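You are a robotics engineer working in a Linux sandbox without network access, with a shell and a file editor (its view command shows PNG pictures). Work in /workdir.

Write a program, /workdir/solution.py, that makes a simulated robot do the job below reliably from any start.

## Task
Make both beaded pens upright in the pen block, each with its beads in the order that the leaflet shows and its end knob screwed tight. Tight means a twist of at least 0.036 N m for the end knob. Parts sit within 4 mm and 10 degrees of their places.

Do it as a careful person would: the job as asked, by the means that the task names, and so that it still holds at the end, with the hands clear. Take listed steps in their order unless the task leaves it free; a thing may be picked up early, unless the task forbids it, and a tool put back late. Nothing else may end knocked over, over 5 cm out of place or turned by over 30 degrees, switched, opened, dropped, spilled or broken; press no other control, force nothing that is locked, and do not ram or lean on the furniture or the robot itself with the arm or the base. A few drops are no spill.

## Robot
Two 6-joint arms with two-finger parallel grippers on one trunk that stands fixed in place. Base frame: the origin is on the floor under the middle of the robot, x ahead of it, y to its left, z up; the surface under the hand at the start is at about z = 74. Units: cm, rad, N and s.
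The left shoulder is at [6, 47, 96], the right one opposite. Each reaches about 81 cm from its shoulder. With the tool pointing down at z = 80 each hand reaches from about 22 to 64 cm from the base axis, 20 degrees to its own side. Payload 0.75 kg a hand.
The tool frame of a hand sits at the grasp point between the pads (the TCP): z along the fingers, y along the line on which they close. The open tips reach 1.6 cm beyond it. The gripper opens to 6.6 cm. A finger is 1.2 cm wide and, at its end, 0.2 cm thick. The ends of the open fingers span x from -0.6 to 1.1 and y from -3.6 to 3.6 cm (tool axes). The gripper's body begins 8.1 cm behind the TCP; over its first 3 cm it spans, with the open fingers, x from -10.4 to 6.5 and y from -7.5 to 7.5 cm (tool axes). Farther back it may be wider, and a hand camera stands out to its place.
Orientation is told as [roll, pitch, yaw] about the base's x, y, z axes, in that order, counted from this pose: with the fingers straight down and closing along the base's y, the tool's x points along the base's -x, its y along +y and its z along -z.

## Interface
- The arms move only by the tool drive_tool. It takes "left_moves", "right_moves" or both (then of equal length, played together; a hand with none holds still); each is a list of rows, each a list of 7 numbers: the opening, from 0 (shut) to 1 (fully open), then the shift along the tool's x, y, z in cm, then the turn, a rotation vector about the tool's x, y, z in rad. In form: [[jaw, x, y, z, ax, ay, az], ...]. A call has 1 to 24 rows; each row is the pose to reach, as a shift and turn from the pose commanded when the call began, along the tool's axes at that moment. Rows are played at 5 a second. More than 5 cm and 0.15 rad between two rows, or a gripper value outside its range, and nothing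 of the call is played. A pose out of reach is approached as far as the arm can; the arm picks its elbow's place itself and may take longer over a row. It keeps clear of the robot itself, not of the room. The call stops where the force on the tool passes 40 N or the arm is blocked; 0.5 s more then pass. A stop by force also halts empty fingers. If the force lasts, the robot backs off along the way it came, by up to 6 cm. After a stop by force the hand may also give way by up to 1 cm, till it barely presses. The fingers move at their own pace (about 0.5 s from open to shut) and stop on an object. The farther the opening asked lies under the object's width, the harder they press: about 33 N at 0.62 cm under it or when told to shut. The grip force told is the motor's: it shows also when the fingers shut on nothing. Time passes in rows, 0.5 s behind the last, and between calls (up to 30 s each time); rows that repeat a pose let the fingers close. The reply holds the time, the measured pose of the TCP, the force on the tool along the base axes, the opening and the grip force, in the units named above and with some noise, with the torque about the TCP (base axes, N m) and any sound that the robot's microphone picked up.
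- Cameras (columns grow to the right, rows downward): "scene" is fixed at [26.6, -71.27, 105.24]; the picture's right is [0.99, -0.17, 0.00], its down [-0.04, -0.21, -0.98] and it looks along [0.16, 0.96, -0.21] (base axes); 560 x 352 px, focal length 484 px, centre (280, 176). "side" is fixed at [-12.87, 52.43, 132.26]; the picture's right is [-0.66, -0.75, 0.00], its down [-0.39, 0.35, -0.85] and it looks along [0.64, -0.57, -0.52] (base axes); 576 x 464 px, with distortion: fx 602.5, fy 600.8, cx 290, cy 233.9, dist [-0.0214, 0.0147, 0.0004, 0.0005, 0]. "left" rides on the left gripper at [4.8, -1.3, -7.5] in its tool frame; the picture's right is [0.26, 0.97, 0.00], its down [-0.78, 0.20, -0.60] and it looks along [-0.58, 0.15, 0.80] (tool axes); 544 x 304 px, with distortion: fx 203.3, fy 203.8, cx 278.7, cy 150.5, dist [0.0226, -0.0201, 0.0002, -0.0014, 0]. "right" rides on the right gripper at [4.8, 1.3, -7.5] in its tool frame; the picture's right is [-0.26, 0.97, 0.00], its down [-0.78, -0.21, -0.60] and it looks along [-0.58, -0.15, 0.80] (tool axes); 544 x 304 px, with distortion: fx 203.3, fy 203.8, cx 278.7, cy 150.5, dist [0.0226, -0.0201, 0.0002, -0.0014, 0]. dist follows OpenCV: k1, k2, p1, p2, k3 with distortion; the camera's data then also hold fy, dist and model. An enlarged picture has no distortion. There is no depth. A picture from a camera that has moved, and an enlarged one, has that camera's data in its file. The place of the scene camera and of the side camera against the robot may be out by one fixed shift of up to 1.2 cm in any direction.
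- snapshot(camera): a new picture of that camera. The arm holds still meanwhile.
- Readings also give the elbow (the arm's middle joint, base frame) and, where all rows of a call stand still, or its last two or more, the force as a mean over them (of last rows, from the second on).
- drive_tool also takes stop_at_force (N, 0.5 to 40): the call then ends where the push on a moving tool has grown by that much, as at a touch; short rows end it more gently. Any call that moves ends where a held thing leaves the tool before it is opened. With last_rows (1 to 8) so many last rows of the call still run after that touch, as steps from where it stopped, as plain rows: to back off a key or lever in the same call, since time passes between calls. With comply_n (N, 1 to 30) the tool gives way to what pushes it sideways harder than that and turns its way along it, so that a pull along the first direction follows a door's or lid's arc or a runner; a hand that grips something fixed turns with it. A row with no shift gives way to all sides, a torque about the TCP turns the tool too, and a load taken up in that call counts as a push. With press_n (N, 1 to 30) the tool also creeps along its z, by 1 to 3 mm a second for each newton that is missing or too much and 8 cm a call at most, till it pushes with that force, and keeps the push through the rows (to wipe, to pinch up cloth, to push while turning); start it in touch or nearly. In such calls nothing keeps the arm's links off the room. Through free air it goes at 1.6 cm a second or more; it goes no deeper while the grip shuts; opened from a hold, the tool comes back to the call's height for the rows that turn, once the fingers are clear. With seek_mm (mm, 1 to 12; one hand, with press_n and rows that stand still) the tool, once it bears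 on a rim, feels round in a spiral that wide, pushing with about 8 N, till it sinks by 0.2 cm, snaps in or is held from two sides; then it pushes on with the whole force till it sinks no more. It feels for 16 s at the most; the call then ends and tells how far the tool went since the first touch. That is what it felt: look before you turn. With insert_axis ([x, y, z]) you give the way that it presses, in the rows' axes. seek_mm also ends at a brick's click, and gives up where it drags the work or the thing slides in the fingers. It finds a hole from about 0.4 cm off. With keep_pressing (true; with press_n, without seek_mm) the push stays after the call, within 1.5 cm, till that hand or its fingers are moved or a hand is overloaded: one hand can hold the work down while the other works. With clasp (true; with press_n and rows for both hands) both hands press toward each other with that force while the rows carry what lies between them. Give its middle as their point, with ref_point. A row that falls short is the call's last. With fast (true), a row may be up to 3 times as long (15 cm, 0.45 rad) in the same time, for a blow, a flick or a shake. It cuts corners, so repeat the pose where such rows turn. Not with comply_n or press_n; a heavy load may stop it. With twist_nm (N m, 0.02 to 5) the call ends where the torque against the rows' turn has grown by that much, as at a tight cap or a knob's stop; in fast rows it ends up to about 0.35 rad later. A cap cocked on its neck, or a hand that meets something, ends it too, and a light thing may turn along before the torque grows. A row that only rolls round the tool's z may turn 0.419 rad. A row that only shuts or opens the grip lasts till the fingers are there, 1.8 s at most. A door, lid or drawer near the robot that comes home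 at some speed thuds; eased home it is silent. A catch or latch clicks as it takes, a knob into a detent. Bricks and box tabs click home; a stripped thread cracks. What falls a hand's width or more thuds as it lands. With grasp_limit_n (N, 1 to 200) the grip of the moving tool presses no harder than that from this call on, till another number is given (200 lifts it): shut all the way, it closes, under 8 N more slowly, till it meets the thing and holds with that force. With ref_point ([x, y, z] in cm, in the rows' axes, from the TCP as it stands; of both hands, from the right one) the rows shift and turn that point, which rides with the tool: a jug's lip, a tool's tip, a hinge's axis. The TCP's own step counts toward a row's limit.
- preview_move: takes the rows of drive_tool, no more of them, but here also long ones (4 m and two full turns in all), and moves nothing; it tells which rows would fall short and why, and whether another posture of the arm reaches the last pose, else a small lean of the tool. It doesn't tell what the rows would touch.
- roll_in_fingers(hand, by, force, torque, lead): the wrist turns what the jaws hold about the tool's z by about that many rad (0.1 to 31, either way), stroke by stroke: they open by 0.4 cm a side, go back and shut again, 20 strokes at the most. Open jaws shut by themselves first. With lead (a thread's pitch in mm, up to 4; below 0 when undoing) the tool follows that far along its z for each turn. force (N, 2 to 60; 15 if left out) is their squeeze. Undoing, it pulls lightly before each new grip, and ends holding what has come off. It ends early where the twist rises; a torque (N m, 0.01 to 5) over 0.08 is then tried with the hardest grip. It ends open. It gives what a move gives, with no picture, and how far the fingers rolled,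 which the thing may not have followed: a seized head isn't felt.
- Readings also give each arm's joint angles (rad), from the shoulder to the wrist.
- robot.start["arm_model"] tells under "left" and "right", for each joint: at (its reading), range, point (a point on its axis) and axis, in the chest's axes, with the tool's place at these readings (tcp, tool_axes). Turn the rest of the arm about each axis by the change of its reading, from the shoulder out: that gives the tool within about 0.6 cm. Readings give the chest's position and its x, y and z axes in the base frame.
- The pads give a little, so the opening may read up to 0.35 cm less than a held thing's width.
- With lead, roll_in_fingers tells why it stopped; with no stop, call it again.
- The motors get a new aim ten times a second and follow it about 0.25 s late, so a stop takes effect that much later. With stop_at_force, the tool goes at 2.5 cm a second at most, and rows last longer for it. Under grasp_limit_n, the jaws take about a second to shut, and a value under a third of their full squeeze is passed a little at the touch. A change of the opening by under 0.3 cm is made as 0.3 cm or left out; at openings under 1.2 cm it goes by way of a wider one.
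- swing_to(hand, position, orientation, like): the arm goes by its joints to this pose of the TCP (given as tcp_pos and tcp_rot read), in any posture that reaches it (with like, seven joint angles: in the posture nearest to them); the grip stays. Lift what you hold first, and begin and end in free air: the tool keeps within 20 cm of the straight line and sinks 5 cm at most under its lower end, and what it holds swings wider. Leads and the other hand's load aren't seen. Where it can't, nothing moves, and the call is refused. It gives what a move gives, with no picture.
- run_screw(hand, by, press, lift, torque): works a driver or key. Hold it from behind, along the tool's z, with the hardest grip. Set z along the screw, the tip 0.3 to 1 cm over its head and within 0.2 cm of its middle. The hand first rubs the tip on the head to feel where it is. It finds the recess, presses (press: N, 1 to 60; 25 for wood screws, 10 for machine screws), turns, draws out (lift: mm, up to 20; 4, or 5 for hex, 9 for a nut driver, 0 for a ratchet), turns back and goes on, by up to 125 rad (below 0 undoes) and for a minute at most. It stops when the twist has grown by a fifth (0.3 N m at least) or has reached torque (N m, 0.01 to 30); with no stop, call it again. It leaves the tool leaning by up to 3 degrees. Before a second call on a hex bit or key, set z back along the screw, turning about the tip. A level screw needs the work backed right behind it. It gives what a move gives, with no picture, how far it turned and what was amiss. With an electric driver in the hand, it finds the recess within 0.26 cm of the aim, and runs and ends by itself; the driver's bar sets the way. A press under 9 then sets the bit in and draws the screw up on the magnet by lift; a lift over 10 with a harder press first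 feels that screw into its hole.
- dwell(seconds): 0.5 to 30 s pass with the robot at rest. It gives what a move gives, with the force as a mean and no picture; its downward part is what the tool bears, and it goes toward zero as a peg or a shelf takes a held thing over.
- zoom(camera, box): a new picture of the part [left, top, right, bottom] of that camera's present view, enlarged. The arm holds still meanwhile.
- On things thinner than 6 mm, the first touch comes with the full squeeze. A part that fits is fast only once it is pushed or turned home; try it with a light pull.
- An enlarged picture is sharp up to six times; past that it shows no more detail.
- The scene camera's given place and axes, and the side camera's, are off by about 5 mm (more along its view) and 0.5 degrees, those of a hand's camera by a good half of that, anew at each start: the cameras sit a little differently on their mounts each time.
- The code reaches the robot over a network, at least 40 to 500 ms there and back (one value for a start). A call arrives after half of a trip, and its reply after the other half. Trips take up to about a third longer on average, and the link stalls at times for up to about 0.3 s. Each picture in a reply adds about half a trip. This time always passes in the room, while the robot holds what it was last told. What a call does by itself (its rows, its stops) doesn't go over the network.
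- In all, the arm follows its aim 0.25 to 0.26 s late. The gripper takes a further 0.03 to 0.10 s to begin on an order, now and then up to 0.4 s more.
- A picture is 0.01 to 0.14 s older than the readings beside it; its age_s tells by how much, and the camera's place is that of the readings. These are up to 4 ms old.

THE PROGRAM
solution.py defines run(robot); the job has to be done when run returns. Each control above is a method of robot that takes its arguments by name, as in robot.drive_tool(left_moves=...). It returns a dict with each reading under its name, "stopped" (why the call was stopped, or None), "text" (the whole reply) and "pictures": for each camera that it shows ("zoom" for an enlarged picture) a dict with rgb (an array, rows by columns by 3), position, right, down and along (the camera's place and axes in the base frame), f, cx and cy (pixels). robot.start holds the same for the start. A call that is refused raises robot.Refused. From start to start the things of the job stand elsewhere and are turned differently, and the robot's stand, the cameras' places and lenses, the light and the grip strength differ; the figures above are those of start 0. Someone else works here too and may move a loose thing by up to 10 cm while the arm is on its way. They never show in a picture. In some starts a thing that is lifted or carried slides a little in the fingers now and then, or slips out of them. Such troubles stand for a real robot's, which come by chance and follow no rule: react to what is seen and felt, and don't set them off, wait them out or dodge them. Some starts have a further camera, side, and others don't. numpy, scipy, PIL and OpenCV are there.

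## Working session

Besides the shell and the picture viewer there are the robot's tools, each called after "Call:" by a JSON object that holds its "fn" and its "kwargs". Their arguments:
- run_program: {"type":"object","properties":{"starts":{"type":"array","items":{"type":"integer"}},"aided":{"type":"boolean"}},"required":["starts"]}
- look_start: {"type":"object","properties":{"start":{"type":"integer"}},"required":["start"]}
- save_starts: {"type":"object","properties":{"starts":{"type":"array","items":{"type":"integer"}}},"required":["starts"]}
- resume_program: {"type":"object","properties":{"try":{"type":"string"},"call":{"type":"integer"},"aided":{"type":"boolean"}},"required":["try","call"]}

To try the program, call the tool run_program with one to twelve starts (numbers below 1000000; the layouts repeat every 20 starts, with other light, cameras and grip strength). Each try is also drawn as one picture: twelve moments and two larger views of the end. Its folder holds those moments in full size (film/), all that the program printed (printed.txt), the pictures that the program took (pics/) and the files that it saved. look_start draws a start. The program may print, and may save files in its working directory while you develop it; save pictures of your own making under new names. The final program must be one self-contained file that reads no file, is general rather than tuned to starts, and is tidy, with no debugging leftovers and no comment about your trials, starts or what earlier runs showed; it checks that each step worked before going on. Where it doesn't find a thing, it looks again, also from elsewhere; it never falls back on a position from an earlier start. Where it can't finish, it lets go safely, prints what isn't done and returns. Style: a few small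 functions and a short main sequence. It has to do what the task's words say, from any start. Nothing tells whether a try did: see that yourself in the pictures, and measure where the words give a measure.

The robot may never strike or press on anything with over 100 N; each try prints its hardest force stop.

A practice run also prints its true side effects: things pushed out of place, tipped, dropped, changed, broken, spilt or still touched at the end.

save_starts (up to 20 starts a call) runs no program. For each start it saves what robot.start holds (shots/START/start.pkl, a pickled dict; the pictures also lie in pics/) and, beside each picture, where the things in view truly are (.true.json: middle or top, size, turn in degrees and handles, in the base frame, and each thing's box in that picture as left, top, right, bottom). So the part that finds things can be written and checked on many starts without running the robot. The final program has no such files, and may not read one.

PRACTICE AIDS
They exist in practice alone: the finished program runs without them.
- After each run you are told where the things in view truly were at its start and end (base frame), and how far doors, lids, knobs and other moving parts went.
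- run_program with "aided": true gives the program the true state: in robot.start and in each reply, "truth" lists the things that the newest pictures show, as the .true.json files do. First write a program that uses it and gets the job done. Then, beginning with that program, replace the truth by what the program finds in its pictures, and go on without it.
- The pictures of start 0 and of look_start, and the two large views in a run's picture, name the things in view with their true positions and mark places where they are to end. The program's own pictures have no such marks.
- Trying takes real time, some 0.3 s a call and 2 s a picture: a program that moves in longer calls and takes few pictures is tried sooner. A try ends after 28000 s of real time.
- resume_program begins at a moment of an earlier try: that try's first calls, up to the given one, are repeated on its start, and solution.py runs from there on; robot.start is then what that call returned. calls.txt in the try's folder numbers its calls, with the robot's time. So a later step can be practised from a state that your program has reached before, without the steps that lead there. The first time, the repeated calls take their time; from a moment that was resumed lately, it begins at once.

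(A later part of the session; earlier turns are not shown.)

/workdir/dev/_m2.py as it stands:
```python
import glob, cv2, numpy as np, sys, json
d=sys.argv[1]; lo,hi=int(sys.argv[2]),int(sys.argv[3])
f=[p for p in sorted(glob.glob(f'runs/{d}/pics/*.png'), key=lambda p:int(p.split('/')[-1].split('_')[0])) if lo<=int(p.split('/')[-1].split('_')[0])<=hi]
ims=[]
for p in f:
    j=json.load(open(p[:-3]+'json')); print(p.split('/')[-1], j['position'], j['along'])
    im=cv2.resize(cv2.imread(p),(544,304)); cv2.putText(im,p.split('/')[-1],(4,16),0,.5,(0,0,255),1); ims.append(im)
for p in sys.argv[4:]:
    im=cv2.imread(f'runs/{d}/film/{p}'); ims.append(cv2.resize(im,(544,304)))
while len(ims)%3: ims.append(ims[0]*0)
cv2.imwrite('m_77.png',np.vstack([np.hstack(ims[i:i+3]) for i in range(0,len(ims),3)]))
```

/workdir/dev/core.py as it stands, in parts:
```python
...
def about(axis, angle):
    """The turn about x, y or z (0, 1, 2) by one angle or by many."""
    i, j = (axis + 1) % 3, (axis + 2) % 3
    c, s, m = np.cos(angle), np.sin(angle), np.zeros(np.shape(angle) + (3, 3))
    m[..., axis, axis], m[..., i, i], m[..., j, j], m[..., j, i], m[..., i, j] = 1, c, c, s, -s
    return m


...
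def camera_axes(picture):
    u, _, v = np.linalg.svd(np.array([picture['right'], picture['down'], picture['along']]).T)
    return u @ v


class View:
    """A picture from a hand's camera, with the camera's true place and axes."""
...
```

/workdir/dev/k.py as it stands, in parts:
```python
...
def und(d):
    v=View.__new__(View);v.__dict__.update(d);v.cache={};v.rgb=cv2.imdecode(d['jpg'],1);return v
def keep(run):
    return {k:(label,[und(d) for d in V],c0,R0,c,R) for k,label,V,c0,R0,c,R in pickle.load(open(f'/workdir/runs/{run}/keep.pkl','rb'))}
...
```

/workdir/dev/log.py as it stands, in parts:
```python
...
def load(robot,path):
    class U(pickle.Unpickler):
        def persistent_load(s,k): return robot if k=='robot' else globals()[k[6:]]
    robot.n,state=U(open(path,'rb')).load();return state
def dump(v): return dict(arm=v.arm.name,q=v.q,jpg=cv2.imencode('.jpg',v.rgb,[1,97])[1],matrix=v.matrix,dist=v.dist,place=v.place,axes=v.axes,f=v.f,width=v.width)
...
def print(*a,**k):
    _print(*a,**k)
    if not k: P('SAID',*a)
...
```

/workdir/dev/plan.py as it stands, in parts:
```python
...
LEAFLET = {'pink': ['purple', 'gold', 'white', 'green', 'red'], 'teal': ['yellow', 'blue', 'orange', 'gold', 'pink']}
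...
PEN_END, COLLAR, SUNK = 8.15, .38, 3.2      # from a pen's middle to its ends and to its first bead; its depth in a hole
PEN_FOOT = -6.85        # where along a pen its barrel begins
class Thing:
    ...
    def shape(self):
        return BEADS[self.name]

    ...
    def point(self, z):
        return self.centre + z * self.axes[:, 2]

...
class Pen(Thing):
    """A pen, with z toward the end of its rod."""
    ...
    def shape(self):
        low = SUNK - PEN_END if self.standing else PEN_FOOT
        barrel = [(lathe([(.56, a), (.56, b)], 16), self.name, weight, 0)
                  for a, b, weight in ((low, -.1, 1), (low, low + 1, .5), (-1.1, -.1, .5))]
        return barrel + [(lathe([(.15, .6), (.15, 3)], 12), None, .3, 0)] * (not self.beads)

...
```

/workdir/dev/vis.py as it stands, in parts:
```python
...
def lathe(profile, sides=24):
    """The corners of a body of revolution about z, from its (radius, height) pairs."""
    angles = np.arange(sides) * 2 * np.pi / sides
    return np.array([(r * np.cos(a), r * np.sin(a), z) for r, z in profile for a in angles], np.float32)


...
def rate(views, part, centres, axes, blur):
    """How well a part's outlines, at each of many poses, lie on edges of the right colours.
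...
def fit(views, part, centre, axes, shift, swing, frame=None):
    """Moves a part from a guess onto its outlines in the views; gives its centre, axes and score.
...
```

View /workdir/m_77.png

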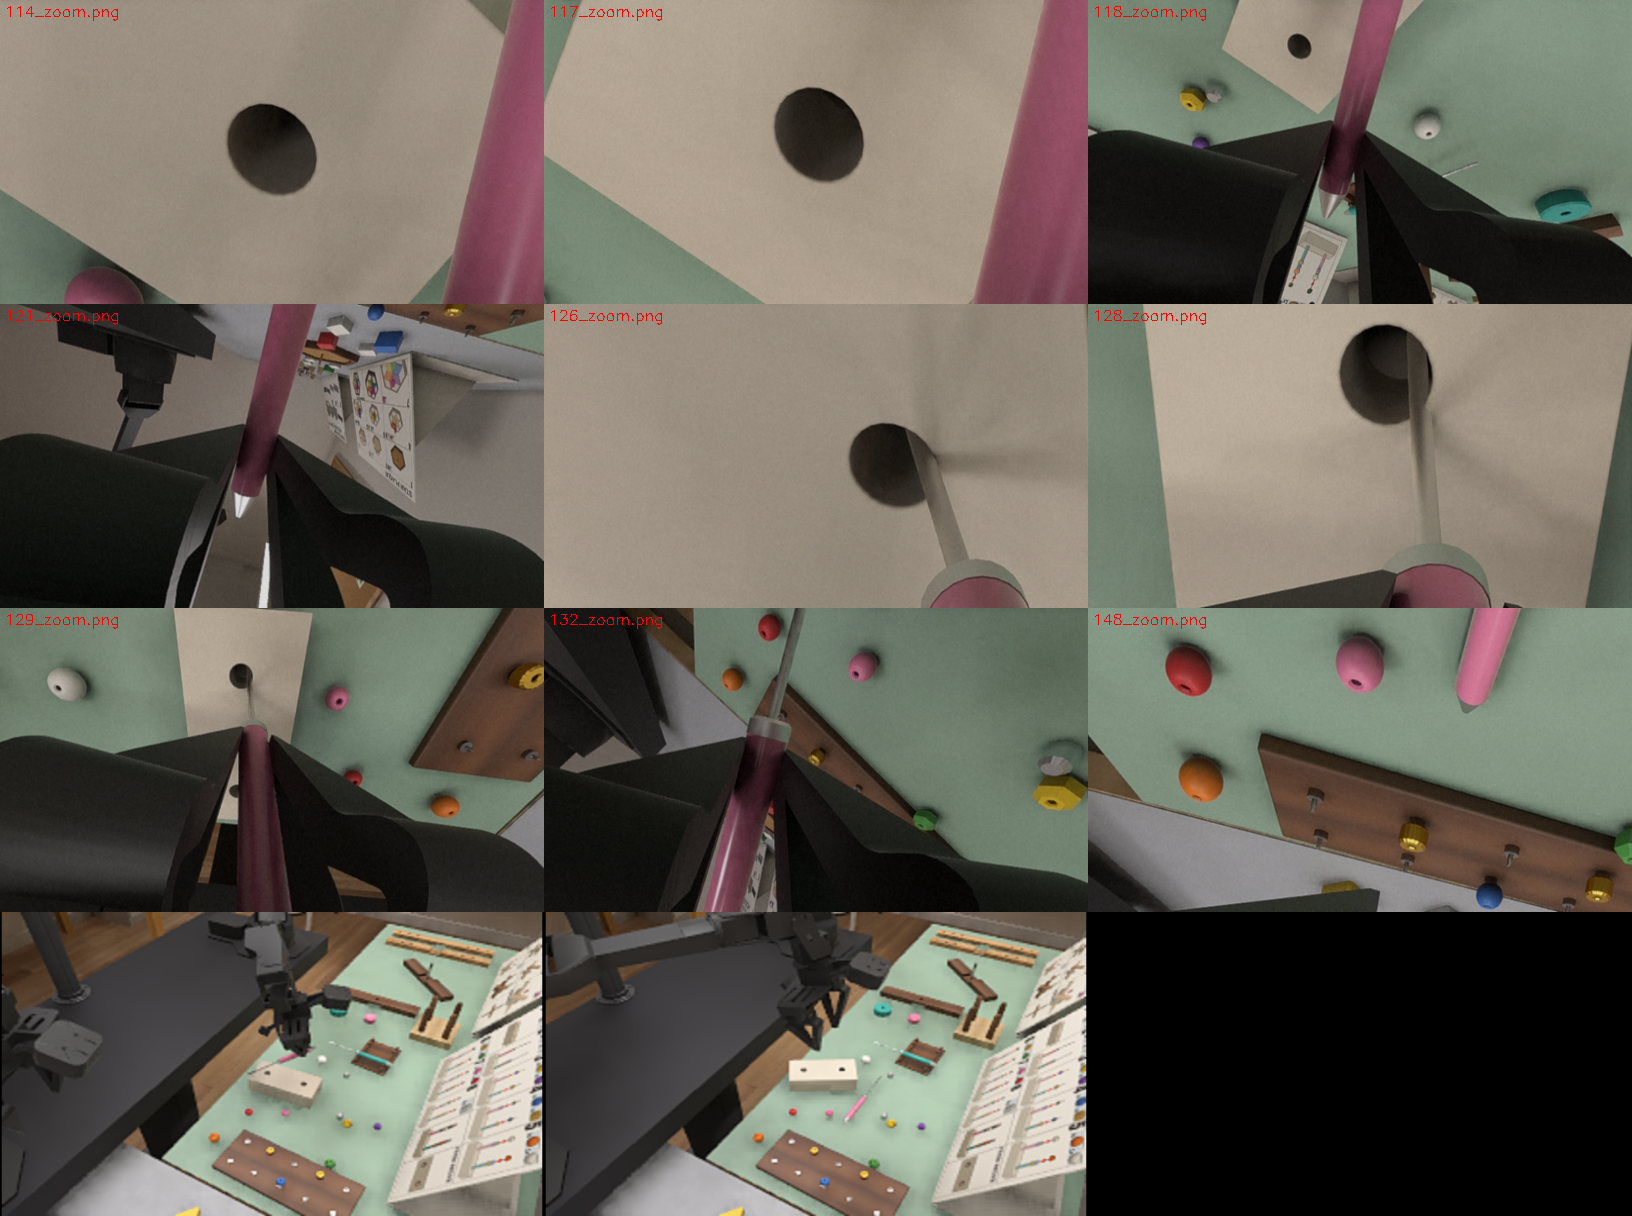

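```bash
cd /workdir; dev/py dev/_m2.py 073_start77 64 104; sed -n '/^def examine_pen/,/^def lay_down/p' solution.py; sed -n '/^def fit_held/,/^def check_hold/p' solution.py; sed -n '/^class Pen/,/^def /p' solution.py | head -60; grep -n "^PEN_\|^SUNK\|^BLANK\|^def pen_shape" solution.py
```

```text
068_zoom.png [31.08, 5.03, 90.68] [0.7686, 0.2552, -0.5865]
071_zoom.png [41.06, 11.56, 90.98] [0.1051, -0.7905, -0.6034]
073_zoom.png [46.19, 11.71, 87.04] [0.2584, -0.8404, -0.4763]
076_zoom.png [38.12, 3.72, 88.28] [0.8046, 0.1038, -0.5847]
100_zoom.png [39.66, 28.23, 95.55] [0.7037, 0.1034, -0.7029]
102_zoom.png [45.11, 16.07, 93.85] [-0.0941, 0.8073, -0.5825]
def examine_pen(bench, arm, pen):
    """Measures a pen that lies, whichever way round."""
    views = bench.two_looks(arm, pen.point(-2.5), 5.5, .35)
    ways = [(pen.centre, pen.axes), (pen.point(-7), pen.axes @ about(0, np.pi))]
    centre, axes, score = max((fit(views, pen.shape(), *way, .45, [.06, .06, 0]) for way in ways), key=lambda f: f[2])
    if score < .5:
        raise Trouble(f'the {pen} is not where it was')
    pen.centre, pen.axes = centre, axes


def pen_grasps(room, arm, centre, heading, rolls=(0,)):
    """For each of the PEN_LEANS: the tool's place, axes and cost on a lying pen, at the best of some rolls about it."""
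    roll, lean = lattice(rolls, PEN_LEANS).T
    axes, floor = about(2, heading) @ about(0, roll) @ attitude(0, lean), max(centre[2] - 1.36, TABLE)
    places = above_floor(centre + PEN_GRIP * about(2, heading)[:, 0] - axes @ PEN_PAD, axes, floor, 2.6)
    cost = room.cost(arm, places, axes, 2.4) + room.cost(arm, places + 3.5 * UP, axes, 2.4) + 15 * roll ** 2
    best = cost.reshape(len(rolls), -1).argmin(0) * len(PEN_LEANS) + np.arange(len(PEN_LEANS))
    return places[best], axes[best], cost[best]


def beds(bench, room):
    """Where a pen may be laid on the mat: its centres and headings."""
    for *spot, heading in lattice(np.arange(30, 52, 3), np.arange(-12, 20, 3), HEADINGS[::2]):
        centre = np.append(spot, TABLE + .56)
        shaft = centre + 2.5 * UP + np.outer(np.linspace(-9, 9, 13), about(2, heading)[:, 0])
        if room.distance(shaft).min() > 2.9 and shaft[:, 0].min() > bench.front + 1:
            yield centre, heading


def choose_for_pen(bench, pen):
    """The best arm, place and axes to take a lying pen with, and a bed to lay it on for the other arm, if need be."""
    room, upright = bench.room([pen]), attitudes(HEADINGS, np.pi / 2 + PEN_LEANS)
    rolls = np.arange(-3, 4) * .12
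    picks = {arm: pen_grasps(room, arm, pen.centre, bearing(pen.axes[:, 2]), rolls) for arm in bench.arms}
    places = bench.block.stand(pen) + PEN_GRIP * UP - upright @ PEN_PAD
    inserts = {arm: by_lean(sum(room.cost(arm, places + z * UP, upright, 2.4) for z in (0, 5))) for arm in bench.arms}
    options = [(picks[arm][2] + inserts[arm], arm, None) for arm in bench.arms]
    for bed in beds(bench, room) if min(o[0].min() for o in options) > 12 else ():
        there = {arm: pen_grasps(room, arm, *bed)[2] for arm in bench.arms}
        later = 5 + min((there[arm] + inserts[arm]).min() for arm in bench.arms)
        options += [(picks[arm][2] + there[arm] + later, arm, bed) for arm in bench.arms]
    total, arm, bed = min(options, key=lambda o: o[0].min())
    if not np.isfinite(total.min()):
        raise Trouble(f'no arm can take the {pen} to its hole')
    return arm, picks[arm][0][total.argmin()], picks[arm][1][total.argmin()], bed


def lay_down(bench, arm, bed=None):
def fit_held(arm, shape, point, radius, swing):
    """Finds the thing in a hand near where it should be, or farther off if it shows much better there.

    Gives how far it lies from there across the camera's line of sight and along it, and its axes.
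    """
    view = arm.look(point, radius)
    centre, axes = arm.carried(view.q)
    ray = unit(point - view.place)
    across = unit(np.cross(arm.pose()[1][:, 1], ray))
    frame = np.array([across, np.cross(ray, across), ray]).T
    near = fit([view], shape, centre, axes, [.08, .05, .2], [swing, swing, .25], frame)
    far = fit([view], shape, centre, axes, [.3, .05, .2], [8 * swing, 8 * swing, .25], frame)
    found, axes, score = far if far[2] > max(near[2] + .1, .3) else near
    if score < .1 or arm.shut:
        raise Trouble(f'the {arm.held} is not as it should be in the hand')
    along = ray * ((found - centre) @ ray)
    return found - centre - along, along, axes


def check_pen_hold(arm):
    """Sees how a pen lies between the fingers."""
    centre, axes = arm.carried()
    across, along, axes = fit_held(arm, arm.held.shape(), centre - 3.5 * axes[:, 2], 5, .025)
    arm.take(arm.held, centre + across + along * (1 if norm(across) > .4 else .25), axes)


def check_hold(arm):
class Pen(Thing):
    """A pen, with z toward the end of its rod."""

    def __init__(self, name, centre=None, axes=np.eye(3), beads=()):
        super().__init__(name, centre, axes)
        self.beads = list(beads)
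        self.standing = self.has_lain = self.capped = self.closed = False

    def __str__(self):
        return f'{self.name} pen'

    def shape(self):
        low = SUNK - PEN_END if self.standing else PEN_FOOT
        barrel = [(lathe([(.56, a), (.56, b)], 16), self.name, weight, 0)
                  for a, b, weight in ((low, -.1, 1), (low, low + 1, .5), (-1.1, -.1, .5))]
        return barrel + [(lathe([(.15, .6), (.15, 3)], 12), None, .3, 0)] * (not self.beads)

    def seat(self, count):
        """How far along the pen the bead of some number sits."""
        return COLLAR + 2 * sum(HALF[name] for name in LEAFLET[self.name][:count]) + HALF[LEAFLET[self.name][count]]

    def stack(self):
        """The shapes of the beads on it."""
        return [(BEADS[name][0][0] + self.seat(k) * UP, name, 1, 0) for k, name in enumerate(self.beads)]

    def bare(self):
        """How much of its rod the beads leave free."""
        return PEN_END - COLLAR - 2 * sum(HALF[name] for name in self.beads)

    def whole(self):
        rod = lathe([(.15, PEN_END - self.bare()), (.15, PEN_END)], 12)
        return self.shape() + self.stack() + [(rod, None, self.bare() / 4, 0)]

    def end(self):
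        """The shape of the free end of its rod, about the tip; with the last bead, once little of the rod is left."""
        rod = [(lathe([(.15, -min(self.bare(), length)), (.15, -.2), (.065, 0)], 12), None, 1, 0)
               for length in (2.5, .45)]
        last = [(corners - PEN_END * UP, *looks) for corners, *looks in self.stack()[4:]]
        return rod + [(lathe([(.065, 0)], 12), None, .6, 1)] + last

    def pieces(self):
        shaft = [lathe([(.6 if z < 0 else .3, z + dz) for dz in (0, 1.63)], 8) for z in np.arange(-5, 5) * 1.63]
        return shaft + [piece[0] for piece in self.stack()] + [KNOB[0][0] + 8.5 * UP] * self.capped


# ---------------------------------------------------------------- room to move

def hand_balls(opening):
808:PEN_END, COLLAR, SUNK = 8.15, .38, 3.2      # from a pen's middle to its ends and to its first bead; its depth in a hole
809:PEN_FOOT = -6.85        # where along a pen its barrel begins
1216:PEN_LEANS = np.arange(-.55, -.1, .07)
1217:PEN_PAD, PEN_GRIP = np.array([.3, 0, .9]), -1.8      # where a pen lies in the tool's frame; where on the pen
```

View /workdir/m_77.png

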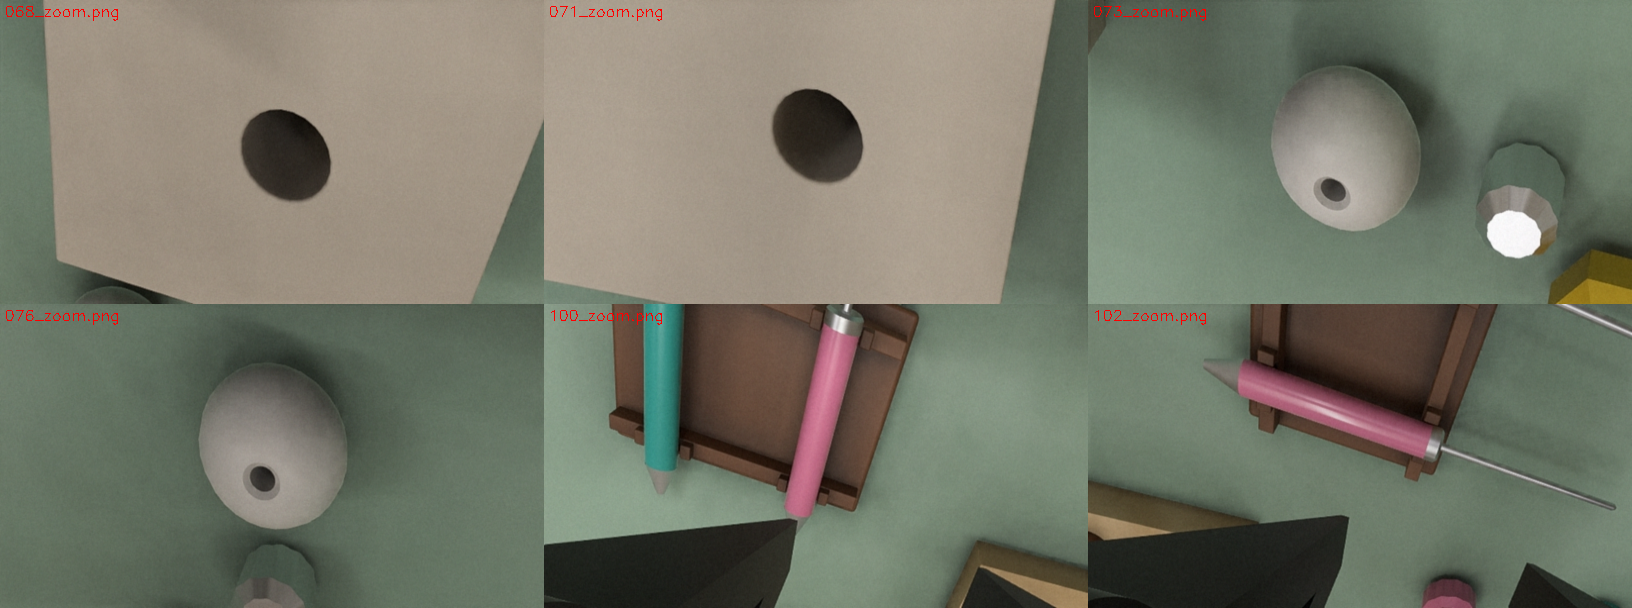

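```bash
cd /workdir; sed -n '/^def lathe/,/^def mosaic/p' solution.py | head -170; cat dev/k.py; ls runs/*/keep.pkl | wc -l
```

```text
def lathe(profile, sides=24):
    """The corners of a body of revolution about z, from its (radius, height) pairs."""
    angles = np.arange(sides) * 2 * np.pi / sides
    return np.array([(r * np.cos(a), r * np.sin(a), z) for r, z in profile for a in angles], np.float32)


def outlines(corners, count=56):
    """Points and outward normals spread along the convex hulls of many sets of pixels."""
    angles = np.arange(40, dtype=np.float32) * np.float32(np.pi / 20) + np.float32(.03)
    extreme = (np.stack([np.cos(angles), np.sin(angles)], 1) @ corners.transpose(0, 2, 1)).argmax(2)
    rows = np.arange(len(corners))[:, None]
    hull = corners[rows, extreme]
    sides = np.roll(hull, -1, 1) - hull
    lengths = np.sqrt((sides ** 2).sum(2)) + 1e-5
    ends = lengths.cumsum(1) / lengths.sum(1, keepdims=True)
    marks = (np.arange(count) + .5) / count
    side = np.searchsorted((ends + rows).ravel(), marks + rows) - 40 * rows
    along = sides[rows, side] / lengths[rows, side, None]
    back = (ends[rows, side] - marks) * lengths.sum(1, keepdims=True)
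    return hull[rows, side] + sides[rows, side] - along * back[..., None], along[..., ::-1] * [1, -1]


def edge_scores(layers, colour, points, across, blur):
    """How well a picture's layers change, across some points, as at the rim of a piece of some colour."""
    inner, outer = (cv2.remap(layers, np.float32(points + side * across), None, cv2.INTER_LINEAR) for side in (-1, 1))
    change = inner - outer
    if colour in SHADES:
        return np.tanh(SHADES[colour] * change[..., :3].mean(2))
    contrast = np.sqrt((change[..., :3] ** 2).sum(2))
    unhidden = np.minimum(inner, outer)[..., :3].max(2) > BLACK
    return (contrast / (contrast + .25) + min(blur / .04, 1) * change[..., 3]) / 2 * unhidden


def rate(views, part, centres, axes, blur):
    """How well a part's outlines, at each of many poses, lie on edges of the right colours.

    A part is a list of convex pieces: corners, colour, weight, and the end of the axis from which alone it shows.
    """
    total = np.zeros(len(centres))
    for view, (corners, colour, weight, face) in itertools.product(views, part):
        middle = centres.mean(0) + axes[0] @ corners.mean(0)
        step = max(blur * view.f / norm(middle - view.place), 1.3)
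        pixels = view.project(centres[:, None] + corners @ axes.transpose(0, 2, 1))
        points, normals = outlines(pixels.reshape(len(centres), -1, 2).astype(np.float32))
        score = edge_scores(view.layers(colour, step), colour, points, step * normals, blur)
        facing = np.clip(4 * face * (axes[:, :, 2] * unit(view.place - centres)).sum(1) - .6, 0, 1) if face else 1
        total += weight * facing * score.mean(1)
    return total / len(views)


def fit(views, part, centre, axes, shift, swing, frame=None):
    """Moves a part from a guess onto its outlines in the views; gives its centre, axes and score.

    shift and swing tell how far off the guess may be: along its own axes or those of a frame, and about its own.
    """
    random, frame = np.random.default_rng(0), axes if frame is None else frame
    spread = np.r_[np.ones(3) * shift, np.ones(3) * swing]
    mean, root = np.zeros(6), np.eye(6)
    for blur in np.repeat(np.geomspace(max(np.max(shift) / 2, .04), .01, 6), 3):
        tries = mean + random.standard_normal((160, 6)) @ root
        centres = centre + (tries[:, :3] * spread[:3]) @ frame.T
        turned = axes @ Rotation.from_rotvec(tries[:, 3:] * spread[3:]).as_matrix()
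        scores = rate(views, part, centres, turned, blur) - .004 * (tries ** 2).sum(1)
        best = tries[np.argsort(-scores)[:20]]
        root = np.linalg.cholesky(.75 * (best - mean).T @ (best - mean) / len(best) + .25 * root.T @ root).T
        mean = best.mean(0)
    centre, axes = centre + frame @ (mean[:3] * spread[:3]), axes @ turn(mean[3:] * spread[3:])
    return centre, axes, rate(views, part, centre[None], axes[None], .03)[0]


def ball(radius, height):
    angles = np.linspace(-1, 1, 9) * np.arcsin(height / 2 / radius)
    return lathe(zip(radius * np.cos(angles), radius * np.sin(angles)), 18)


def bead(body, colour, depth):
    """A body with the dark mouth of a bore at each end."""
    return [(body, colour, 1, 0)] + [(lathe([(.175, face * depth)], 12), 'dark', .5, face) for face in (1, -1)]


FACETED = lathe([(.52, -.745), (.97, -.355), (.97, .355), (.52, .745)], 6)
SPACER = lathe([(.59, -.5), (.715, -.365), (.715, .365), (.59, .5)], 16)
KNOB = [(lathe([(.632, -.6), (.632, .44), (.413, .7)], 12), None, 1, 0),
        (lathe([(.632, .44), (.413, .7)], 12), None, 1, 0),
        (lathe([(.413, .7)], 12), 'bright', .7, 1)]
HOLE = [(lathe([(.65, 0)]), 'dark', 1, 0)]
PEG = [(lathe([(.4, .4)], 12), None, 1, 0), (lathe([(.4, 0), (.4, .4)], 12), None, .5, 0)]
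BARE_ROD = [(lathe([(.15, -.3), (.15, .3)], 12), None, 1, 0)]
BEADS = {c: bead(ball(.8, 1.43), c, .6) for c in ('purple', 'red', 'blue', 'pink')}
BEADS.update({c: bead(ball(1.05, 1.93), c, .875) for c in ('white', 'orange')})
BEADS.update({c: bead(FACETED, c, .655) for c in ('green', 'yellow')})
BEADS['gold'] = bead(SPACER, 'gold', .43) + [(lathe([(.59, .5)], 16), None, .5, 1)]
BEADS['knob'] = KNOB
RADIUS = {name: norm(pieces[0][0][:, :2], axis=1).max() for name, pieces in BEADS.items()}
HALF = dict(purple=.715, red=.715, blue=.715, pink=.715, white=.965, orange=.965, green=.745, yellow=.745,
            gold=.5, knob=.68)      # half of each part's length along its bore


def fit_loose(views, name, centre):
    """Finds a bead or a knob that may lie any way up; gives its centre and axes."""
    part = BEADS[name]
    radius = norm(part[0][0], axis=1).mean()
    turns = Rotation.random(1500, 0).as_matrix()
    found = [fit(views, part, centre, np.eye(3), .45, [0, 0, .4])]
    centre = fit(views, [(ball(radius, 1.9 * radius), part[0][1], 1, 0)], centre, np.eye(3), .45, 0)[0]
    found.append(fit(views, part, centre, np.eye(3), .1, [0, 0, .4]))
    for axes in turns[np.argsort(-rate(views, part, np.tile(centre, (len(turns), 1)), turns, .07))[:3]]:
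        found.append(fit(views, part, centre, axes, .08, .12))
    centre, axes, _ = max(found, key=lambda f: f[2] + .05 * (f[1][2, 2] > .9999))
    return centre, axes @ about(0, np.pi * (axes[2, 2] < 0 and name != 'knob'))


def filled(view, thing):
    """The share of a bead's outline that is filled with its colour."""
    mask = np.zeros(view.rgb.shape[:2], np.uint8)
    corners = view.project(thing.centre + .85 * thing.pieces()[0] @ thing.axes.T)
    cv2.fillConvexPoly(mask, cv2.convexHull(corners.astype(np.int32)), 1)
    return cv2.mean(likeness(view.rgb, thing.name), mask)[0]


def scores(views, part, centre, axes):
    """How well a part at a pose shows in each view."""
    return np.array([rate([view], part, centre[None], axes[None], .03)[0] for view in views])


# ---------------------------------------------------------------- the table from above

TABLE, BOARD, CELL = 74.0, 74.9, .2
XS, YS = np.arange(16, 84, CELL), np.arange(-56, 56, CELL)
CELLS = lattice(XS, YS).reshape(len(XS), len(YS), 2)
STENCIL = CELL * np.arange(-75, 76)


def cell(points):
    """The index into a map of the table at some points."""
    return tuple(np.clip(np.rint((points[..., k] - axis[0]) / CELL).astype(int), 0, len(axis) - 1)
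                 for k, axis in enumerate((XS, YS)))


def disc(radius):
    reach = np.arange(-int(radius / CELL + .5), int(radius / CELL + .5) + 1)
    return (np.hypot(*np.meshgrid(reach, reach)) <= radius / CELL + .3).astype(np.uint8)


def sample(view, image, points):
    """What an image of a view shows at some points; NaN outside it and where the black hands hide them."""
    hands = cv2.morphologyEx((view.rgb.max(2) < 70).astype(np.uint8), cv2.MORPH_OPEN, np.ones((15, 15)), borderValue=0)
    image = image.astype(np.float32)
    image[cv2.dilate(hands, np.ones((9, 9))) > 0] = np.nan
    pixels = view.project(points).reshape(*points.shape[:2], 2).astype(np.float32)
    return cv2.remap(image, pixels, None, cv2.INTER_LINEAR, borderValue=(np.nan,) * 4)


def level(z):
    return np.dstack([CELLS, np.full(CELLS.shape[:2], z)])


def mosaic(views, z):
# helpers to look at keep.pkl
import os;os.environ['PARTS']='core vis map plan act'
exec(open('/workdir/dev/off.py').read())
def und(d):
    v=View.__new__(View);v.__dict__.update(d);v.cache={};v.rgb=cv2.imdecode(d['jpg'],1);return v
def keep(run):
    return {k:(label,[und(d) for d in V],c0,R0,c,R) for k,label,V,c0,R0,c,R in pickle.load(open(f'/workdir/runs/{run}/keep.pkl','rb'))}
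def crop(v,im,c,r=1.2,size=400):
    p=v.project(c)[0];h=int(r*v.f/norm(c-v.place));M=np.array([[size/2/h,0,size/2-p[0]*size/2/h],[0,size/2/h,size/2-p[1]*size/2/h]])
    return cv2.warpAffine(im,M,(size,size),flags=cv2.INTER_CUBIC),M
def show(v,part,c,R,r=1.2,size=400,at=None,label=None):
    im,M=crop(v,v.rgb,c if at is None else at,r,size)
    for corners,colour,w,face in part:
        if face and face*R[:,2]@unit(v.place-c)<.15: continue
        for x in outlines(v.project(c+corners@R.T).astype(np.float32)[None])[0][0]: cv2.circle(im,tuple(np.clip((M@[*x,1])*16,-1e6,1e6).astype(int).tolist()),16,(255,0,255),-1,cv2.LINE_AA,4)
    if label: cv2.putText(im,label,(3,14),0,.45,(255,0,0),1,cv2.LINE_AA)
    return im
def grid(ims,path,cols=4):
    ims=list(ims)
    while len(ims)%cols: ims.append(ims[0]*0)
    cv2.imwrite(path,np.vstack([np.hstack(ims[i:i+cols]) for i in range(0,len(ims),cols)])[...,::-1])
def bench_of(run,step):
    G=globals()
    class U(pickle.Unpickler):
        def persistent_load(s,k): return None if k=='robot' else G[k[6:]]
    return U(open(f'/workdir/runs/{run}/ck_{step}.pkl','rb')).load()[1]
def survey_of(run,b,call):
    V=[]
    for f in sorted(glob.glob(f'/workdir/runs/{run}/pics/*.json'),key=lambda f:int(f.split('/')[-1].split('_')[0])):
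        n=int(f.split('/')[-1].split('_')[0])
        if n==0 or n>call+1 or 'zoom' in f: continue
        V.append(f)
    out=[]
    for f in V[-24:]:
        p=json.load(open(f));p={k:np.array(v) if isinstance(v,list) else v for k,v in p.items()};p['rgb']=cv2.imread(f[:-4]+'png')[...,::-1].copy()
        a=b.arms['right' in f];axes=camera_axes(p)@a.mount[1].T
        out.append(View(a,p,a.read_joints(p['position']-a.camera_shift-axes@a.mount[0],axes)))
    return out
91
```

```bash
cd /workdir; grep -l "does not go into its hole" runs/0[4-7]*/printed.txt | tr '\n' ' '; echo; for r in 060_start5* 060_start6*; do :; done; grep -h -B6 "SAID the .* pen does not go" runs/05[5-9]_*/log.txt runs/060_*/log.txt | cut -c1-230 | tail -48; sed -n '/    def two_looks/,/^    def [a-z_]*(self.*):$/p' solution.py | head -30; sed -n '/^def peek/,/^def /p' solution.py | head -40
```

```text
runs/045_start21/printed.txt runs/045_start23/printed.txt runs/045_start26/printed.txt runs/045_start30/printed.txt runs/045_start36/printed.txt runs/047_start24/printed.txt runs/047_start37/printed.txt runs/056_start45/printed.txt runs/060_start53/printed.txt runs/060_start56/printed.txt runs/060_start57/printed.txt runs/072_start65/printed.txt runs/072_start68/printed.txt runs/073_start76/printed.txt runs/073_start77/printed.txt runs/073_start81/printed.txt 
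 104   grip l [44.38  9.75 76.94] lean 0.21 w 1.05 F [-5.1  5.6  3.2]
 105   picked pink pen [-1.29  0.    0.35]
 109   #11 find_hole [42.66 -6.89 77.75] moved [-0.1  -0.03 -0.05] tilt 0 sc [0.83 0.82]
 110   #13 held hold [-1.34 -0.03  0.37] was [-1.29  0.    0.35] turned 1.1 sc 0.83 w 1.05
 112   #14 held hold [-1.38 -0.02  0.41] was [-1.34 -0.03  0.37] turned 0.4 sc 0.88 w 1.05
 125   sunk False pink pen n 12 -0.4 -0.0 3.7 -0.8 | -0.1 -0.2 1.8 0.0 | 0.2 -0.5 2.0 -0.0 | -0.2 -0.3 1.1 -0.7 | -0.8 0.4 -2.0 -0.7 | end [  1.15  -2.32 -11.59] f 5.0
 125 SAID the pink pen does not go into its hole
--
  67   grip l [49.76 18.21 77.11] lean 0.27 w 1.05 F [-2.9  2.8  4. ]
  68   picked teal pen [-1.44  0.    0.43]
  72   #4 find_hole [47.43  4.21 77.88] moved [-0.01  0.08  0.08] tilt 0 sc [0.86 0.89]
  73   #6 held hold [-1.4   0.01  0.41] was [-1.44  0.    0.43] turned 0.4 sc 1.05 w 1.05
  76   #7 held hold [-1.37  0.01  0.41] was [-1.4   0.01  0.41] turned 0.4 sc 1.01 w 1.05
  90   sunk False teal pen n 13 -0.9 -1.3 5.4 -0.7 | -0.1 -0.8 3.9 -1.0 | 0.2 -0.3 2.5 -1.0 | 0.3 0.5 -0.0 -0.8 | 0.7 0.2 -1.5 -0.5 | end [  1.51  -2.74 -12.87] f 5.9
  90 SAID the teal pen does not go into its hole
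--
 128   grip l [38.28 21.57 76.89] lean 0.12 w 1.06 F [-2.8  3.   4.6]
 129   picked pink pen [-1.35  0.    0.56]
 134   #13 find_hole [48.37  7.62 77.77] moved [ 0.12 -0.04 -0.03] tilt 0 sc [0.92 0.88]
 135   #15 held hold [-1.4   0.07  0.54] was [-1.35  0.    0.56] turned 1.9 sc 0.93 w 1.06
 137   #16 held hold [-1.4   0.04  0.55] was [-1.4   0.07  0.54] turned 0.5 sc 0.97 w 1.06
 151   sunk False pink pen n 13 0.0 -0.4 0.4 1.8 | 0.1 -0.5 0.3 2.6 | -0.1 -0.2 0.4 3.3 | 0.2 -0.4 0.3 4.1 | 0.5 -0.4 0.2 3.8 | 0.4 -1.0 0.5 4.0 | end [ 0.52 -0.89  0.36] f 5.5
 151 SAID the pink pen does not go into its hole
--
 121   grip l [45.55 21.01 77.14] lean 0.20 w 1.05 F [0.4 0.1 1.9]
 122   picked teal pen [-1.64  0.    0.5 ]
 126   #13 find_hole [30.84  3.52 77.83] moved [ 0.02 -0.09  0.03] tilt 0 sc [0.89 0.82]
 127   #15 held hold [-1.56 -0.04  0.53] was [-1.64  0.    0.5 ] turned 0.9 sc 0.99 w 1.05
 129   #16 held hold [-1.57  0.    0.55] was [-1.56 -0.04  0.53] turned 1.5 sc 1.04 w 1.05
 141   sunk False teal pen n 11 -0.3 -0.2 5.3 -1.8 | 0.6 -0.4 2.4 -1.6 | 1.2 -0.9 1.4 -0.7 | 0.4 -0.2 -0.5 -0.9 | -1.0 0.6 -3.2 -1.9 | end [  0.29  -0.94 -13.54] f 5.4
 141 SAID the teal pen does not go into its hole
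    def two_looks(self, arm, point, radius, slope):
        """Enlarged pictures of a point from two sides."""
        room = self.room()
        first = peek(room, self.use(arm), point, radius, slope)
        return [first, peek(room, arm, point, radius, slope, [first.place])]

    def survey(self):
def peek(room, arm, point, radius, slope, others=()):
    """An enlarged picture of a point from a clear place, some way off the vertical and apart from other places."""
    axes = np.tile(attitudes(HEADINGS, np.arange(-.3, 1.3, .15)), (2, 1, 1))
    back = np.repeat([0, 6], len(axes) // 2) + 4.5 + 1.5 * radius
    in_view = np.stack([3.7 - .25 * back, np.full(len(back), -3 * arm.side), back], 1)
    places = point - np.einsum('nij,nj->ni', axes, in_view)
    q, rays = arm.joints_for(places, axes), unit(places + axes @ arm.mount[0] - point)
    sight = room.distance(point + np.arange(2.5, 12)[:, None] * rays[:, None]).min(1)
    cost = room.cost(arm, places, axes, arm.span, margin=2, loaded=True) + .3 * np.nan_to_num(np.abs(q - arm.q).max(1))
    cost += .15 * back + 4 * (np.arccos(rays[:, 2]) - slope) ** 2 + 15 * (1.1 - sight).clip(0)
    if len(others):
        cost += alike(rays, unit(np.array(others) - point)).sum(1)
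    elif np.isfinite(cost).any():
        cost += .9 * (alike(rays, rays) + cost).min(1)
    if not np.isfinite(cost.min()):
        raise Trouble(f'the {arm.name} arm cannot look at {point.round(1)}')
    travel(room, arm, q[cost.argmin()], rest=3)
    return arm.look(point, radius)


# ---------------------------------------------------------------- the bench

# x, y (toward the arm's own side), z, heading (toward the other side), lean
LOOKOUTS = [(30, 16, 104, .0, .0), (30, 22, 98, -.7, .1), (40, 22, 104, -.3, -.15), (45, 20, 93, .3, .55),
            (42, 14, 104, 1.3, .0), (42, 6, 92, .9, .5), (36, 2, 100, .1, .25), (34, -4, 94, .7, .6),
            (28, 0, 104, .9, .1), (27, 6, 92, -.2, .3), (27, 14, 90, .8, .75), (24, 14, 102, .4, -.1)]
PARK = (24, 36, 104, .3, 0)
LOOSE = 'purple green red blue pink orange yellow gold gold white knob knob'.split()      # the plainest to see first


class Bench:
    """The two arms and what stands on the table."""

    def __init__(self, robot):
        self.arms = []
        self.arms += [Arm(robot, name, self.arms) for name in ('left', 'right')]
        self.holder = None      # the arm that holds a pen still for the other
        self.home = None        # the block as it stood before it was drawn aside
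        self.block, self.pens = Block('block'), [Pen(name) for name in LEAFLET]
        self.loose = [Thing(name) for name in LOOSE]
```

```bash
cd /workdir; cat > dev/t_way.py <<'E'
exec(open('/workdir/dev/k.py').read())
import time
def rod(a,b): return lathe([(.15,a),(.15,b)],12)
NIB=lathe([(.48,PEN_FOOT),(.05,-PEN_END)],12)
def ends(views,c,R):
    c=c[None];R=R[None]
    return [rate(views,[(p,None,1,0)],c,R,.03)[0] for p in (rod(.6,3),rod(1.6,3),rod(1.6,7.5),NIB,lathe([(.56,-.1),(.56,.38)],12))]
cases=[]
for run in sorted(glob.glob('/workdir/runs/0[56]*/keep.pkl')+glob.glob('/workdir/runs/047*/keep.pkl')):
    for k,label,V,c0,R0,c,R in pickle.load(open(run,'rb')):
        if label=='examine_pen' and len(V)==2: cases.append((run.split('/')[-2],k,[und(d) for d in V],c,R))
# start 77, in the frame of the camera readings
def raw(run,n):
    p=json.load(open(f'/workdir/runs/{run}/pics/{n}_zoom.json'));v=View.__new__(View);v.cache={}
    v.rgb=cv2.imread(f'/workdir/runs/{run}/pics/{n}_zoom.png')[...,::-1].copy();v.f=p['f'];v.matrix=np.diag([v.f,v.f,1.]);v.matrix[:2,2]=p['cx']-.5,p['cy']-.5
    v.dist=np.zeros(5);v.place=np.array(p['position']);v.axes=camera_axes(p);return v
print(len(cases));pickle.dump(cases[:0],open('/tmp/x','wb'))
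rows=[];t=time.time()
def one(name,views,c,R):
    col=max(LEAFLET,key=lambda n:rate(views,Pen(n).shape(),c[None],R[None],.03)[0]);pen=Pen(col,c,R)
    f=[fit(views,pen.shape(),*w,.45,[.06,.06,0]) for w in [(c,R),(pen.point(-7),R@about(0,np.pi))]]
    e=np.array([ends(views,*x[:2]) for x in f])
    return [f[0][2]-f[1][2],*(e[0]-e[1])],f,e
V=[raw('073_start77',n) for n in (100,102)]
R=about(2,np.radians(176))@about(1,np.pi/2)
for v in V:
    c,Rr,s=max((fit([v],Pen('pink').shape(),np.array([44.4,26.8,76.2]),R,[1,1,.5],[.08,.08,0]) for _ in [0]),key=lambda f:f[2])
    r,f,e=one('77',[v],c,Rr);print('77',c.round(1),np.round(r,2),[round(x[2],2) for x in f],e.round(2).tolist())
for run,k,views,c,R in cases:
    r,f,e=one(run,views,c,R);rows.append(r)
    if r[0]<.06 or min(r[2:5])<.05: print(run,k,np.round(r,2),'tilt',round(R[2,2],2),'dir',round(R[0,2],2),e.round(2).tolist())
    if time.time()-t>150: break
rows=np.array(rows);print(len(rows),'cols: present, rod .6-3, rod 1.6-3, rod 1.6-7.5, nib, collar');print(np.percentile(rows,[0,5,25,50],axis=0).round(3))
E
timeout 400 dev/py dev/t_way.py 2>&1 | tail -40
```

```text
056_start47 4 [ 0.03  0.12  0.09 -0.03 -0.1   0.16] tilt -0.02 dir -1.0 [[0.21, 0.15, 0.04, 0.13, 0.27], [0.09, 0.06, 0.07, 0.23, 0.1]]
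056_start47 11 [ 0.03  0.11  0.06  0.08 -0.04  0.08] tilt 0.02 dir -1.0 [[0.17, 0.1, 0.11, 0.14, 0.19], [0.06, 0.04, 0.03, 0.18, 0.11]]
056_start48 2 [ 0.05  0.16  0.12 -0.03 -0.11  0.11] tilt 0.01 dir -0.95 [[0.24, 0.18, 0.04, 0.14, 0.26], [0.08, 0.06, 0.07, 0.25, 0.15]]
056_start48 9 [ 0.03  0.11  0.08  0.05 -0.06  0.07] tilt 0.02 dir -0.95 [[0.17, 0.1, 0.08, 0.14, 0.19], [0.06, 0.02, 0.03, 0.2, 0.12]]
056_start49 2 [ 0.03  0.13  0.11  0.   -0.11  0.17] tilt -0.0 dir -0.95 [[0.19, 0.14, 0.07, 0.12, 0.28], [0.06, 0.03, 0.07, 0.23, 0.11]]
056_start49 9 [ 0.04  0.15  0.12 -0.02 -0.08  0.11] tilt 0.01 dir -0.96 [[0.21, 0.14, 0.03, 0.12, 0.22], [0.05, 0.02, 0.05, 0.2, 0.1]]
056_start50 2 [0.01 0.05 0.07 0.12 0.01 0.  ] tilt 0.03 dir -1.0 [[0.12, 0.11, 0.14, 0.17, 0.18], [0.07, 0.04, 0.02, 0.16, 0.18]]
056_start50 9 [ 0.02  0.09  0.07  0.1  -0.07  0.18] tilt -0.01 dir -1.0 [[0.17, 0.12, 0.14, 0.16, 0.28], [0.08, 0.06, 0.04, 0.22, 0.1]]
056_start51 2 [ 0.02  0.08  0.1   0.12 -0.01  0.11] tilt -0.02 dir -0.91 [[0.13, 0.12, 0.13, 0.13, 0.21], [0.05, 0.02, 0.01, 0.14, 0.1]]
056_start51 9 [ 0.05  0.17  0.18  0.12 -0.1   0.08] tilt -0.0 dir -0.91 [[0.21, 0.19, 0.13, 0.12, 0.21], [0.04, 0.01, 0.01, 0.21, 0.12]]
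060_start52 4 [ 0.05  0.18  0.18  0.02 -0.12  0.21] tilt 0.0 dir -1.0 [[0.23, 0.2, 0.06, 0.13, 0.31], [0.05, 0.02, 0.04, 0.25, 0.1]]
060_start52 11 [ 0.04  0.13  0.09  0.08 -0.06  0.14] tilt -0.0 dir -1.0 [[0.19, 0.11, 0.1, 0.14, 0.25], [0.06, 0.02, 0.02, 0.2, 0.1]]
060_start53 2 [ 0.03  0.11  0.08  0.09 -0.07  0.06] tilt -0.01 dir -0.83 [[0.16, 0.11, 0.11, 0.15, 0.23], [0.06, 0.03, 0.01, 0.22, 0.17]]
060_start53 13 [ 0.02  0.08  0.04  0.04 -0.08  0.08] tilt 0.01 dir -0.83 [[0.19, 0.12, 0.09, 0.12, 0.2], [0.1, 0.08, 0.04, 0.2, 0.12]]
060_start54 2 [ 0.03  0.11  0.07  0.05 -0.06  0.09] tilt 0.03 dir -1.0 [[0.16, 0.1, 0.08, 0.12, 0.19], [0.05, 0.03, 0.02, 0.18, 0.1]]
060_start54 9 [ 0.04  0.18  0.2   0.13 -0.1   0.09] tilt 0.01 dir -1.0 [[0.2, 0.21, 0.14, 0.09, 0.2], [0.02, 0.01, 0.01, 0.18, 0.11]]
060_start55 2 [ 0.03  0.1   0.08  0.07 -0.06  0.01] tilt 0.05 dir -0.96 [[0.16, 0.11, 0.09, 0.12, 0.15], [0.06, 0.04, 0.02, 0.18, 0.14]]
060_start55 9 [ 0.05  0.17  0.15  0.07 -0.1   0.17] tilt -0.0 dir -0.97 [[0.24, 0.19, 0.11, 0.13, 0.29], [0.08, 0.04, 0.04, 0.23, 0.12]]
060_start56 4 [ 0.02  0.08  0.08  0.09 -0.06  0.13] tilt 0.0 dir -1.0 [[0.14, 0.1, 0.11, 0.16, 0.23], [0.06, 0.02, 0.01, 0.22, 0.1]]
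060_start56 11 [ 0.03  0.09  0.05  0.07 -0.05  0.14] tilt -0.02 dir -1.0 [[0.17, 0.09, 0.1, 0.16, 0.24], [0.08, 0.05, 0.02, 0.21, 0.1]]
060_start56 21 [ 0.04  0.15  0.2   0.12 -0.    0.04] tilt 0.0 dir 0.17 [[0.23, 0.21, 0.13, 0.2, 0.2], [0.08, 0.02, 0.01, 0.2, 0.16]]
060_start57 4 [ 0.05  0.18  0.2   0.11 -0.11  0.15] tilt 0.01 dir -1.0 [[0.2, 0.21, 0.12, 0.06, 0.21], [0.03, 0.01, 0.01, 0.18, 0.06]]
060_start57 11 [ 0.05  0.18  0.2   0.11 -0.1   0.11] tilt 0.01 dir -1.0 [[0.21, 0.21, 0.12, 0.1, 0.23], [0.02, 0.01, 0.01, 0.2, 0.12]]
060_start58 2 [ 0.02  0.08  0.07  0.08 -0.04  0.1 ] tilt 0.02 dir -0.97 [[0.13, 0.09, 0.09, 0.13, 0.2], [0.05, 0.02, 0.01, 0.17, 0.1]]
060_start58 9 [ 0.02  0.08  0.04  0.06 -0.08  0.16] tilt 0.01 dir -0.97 [[0.16, 0.09, 0.09, 0.14, 0.26], [0.08, 0.05, 0.03, 0.22, 0.1]]
060_start59 2 [ 0.02  0.08  0.06  0.06 -0.06  0.07] tilt 0.03 dir -0.96 [[0.14, 0.09, 0.08, 0.14, 0.18], [0.06, 0.03, 0.02, 0.19, 0.11]]
060_start59 9 [ 0.05  0.18  0.21  0.16 -0.14  0.14] tilt 0.01 dir -0.96 [[0.21, 0.23, 0.17, 0.06, 0.19], [0.03, 0.01, 0.01, 0.2, 0.05]]
060_start60 2 [ 0.03  0.09  0.11  0.05 -0.05  0.07] tilt 0.01 dir -0.99 [[0.13, 0.12, 0.07, 0.14, 0.23], [0.05, 0.01, 0.01, 0.19, 0.17]]
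060_start60 9 [ 0.01  0.06  0.05  0.09 -0.04  0.19] tilt -0.01 dir -0.99 [[0.15, 0.13, 0.14, 0.14, 0.28], [0.09, 0.08, 0.05, 0.18, 0.1]]
060_start61 2 [ 0.02  0.05  0.06  0.08 -0.04  0.08] tilt 0.0 dir -1.0 [[0.12, 0.1, 0.11, 0.16, 0.24], [0.07, 0.04, 0.02, 0.19, 0.16]]
060_start61 9 [ 0.01  0.04  0.01  0.05 -0.05  0.2 ] tilt -0.02 dir -1.0 [[0.14, 0.1, 0.09, 0.14, 0.31], [0.1, 0.09, 0.04, 0.19, 0.1]]
060_start62 2 [ 0.03  0.12  0.11  0.14 -0.11  0.19] tilt -0.01 dir -0.97 [[0.17, 0.12, 0.15, 0.13, 0.29], [0.05, 0.02, 0.01, 0.24, 0.1]]
060_start62 9 [ 0.03  0.12  0.06  0.08 -0.08  0.15] tilt 0.0 dir -0.97 [[0.19, 0.12, 0.11, 0.13, 0.24], [0.07, 0.05, 0.03, 0.21, 0.09]]
060_start63 2 [ 0.02  0.09  0.08  0.06 -0.05  0.08] tilt 0.02 dir -0.98 [[0.13, 0.09, 0.09, 0.11, 0.17], [0.04, 0.01, 0.03, 0.16, 0.09]]
060_start63 9 [ 0.04  0.13  0.07  0.08 -0.09  0.13] tilt 0.02 dir -0.98 [[0.19, 0.12, 0.11, 0.11, 0.22], [0.07, 0.04, 0.03, 0.2, 0.09]]
71 cols: present, rod .6-3, rod 1.6-3, rod 1.6-7.5, nib, collar
[[ 0.01  0.03 -0.   -0.03 -0.17  0.  ]
 [ 0.01  0.04  0.04 -0.02 -0.12  0.04]
 [ 0.02  0.08  0.07  0.04 -0.1   0.08]
 [ 0.03  0.12  0.09  0.08 -0.07  0.11]]
```

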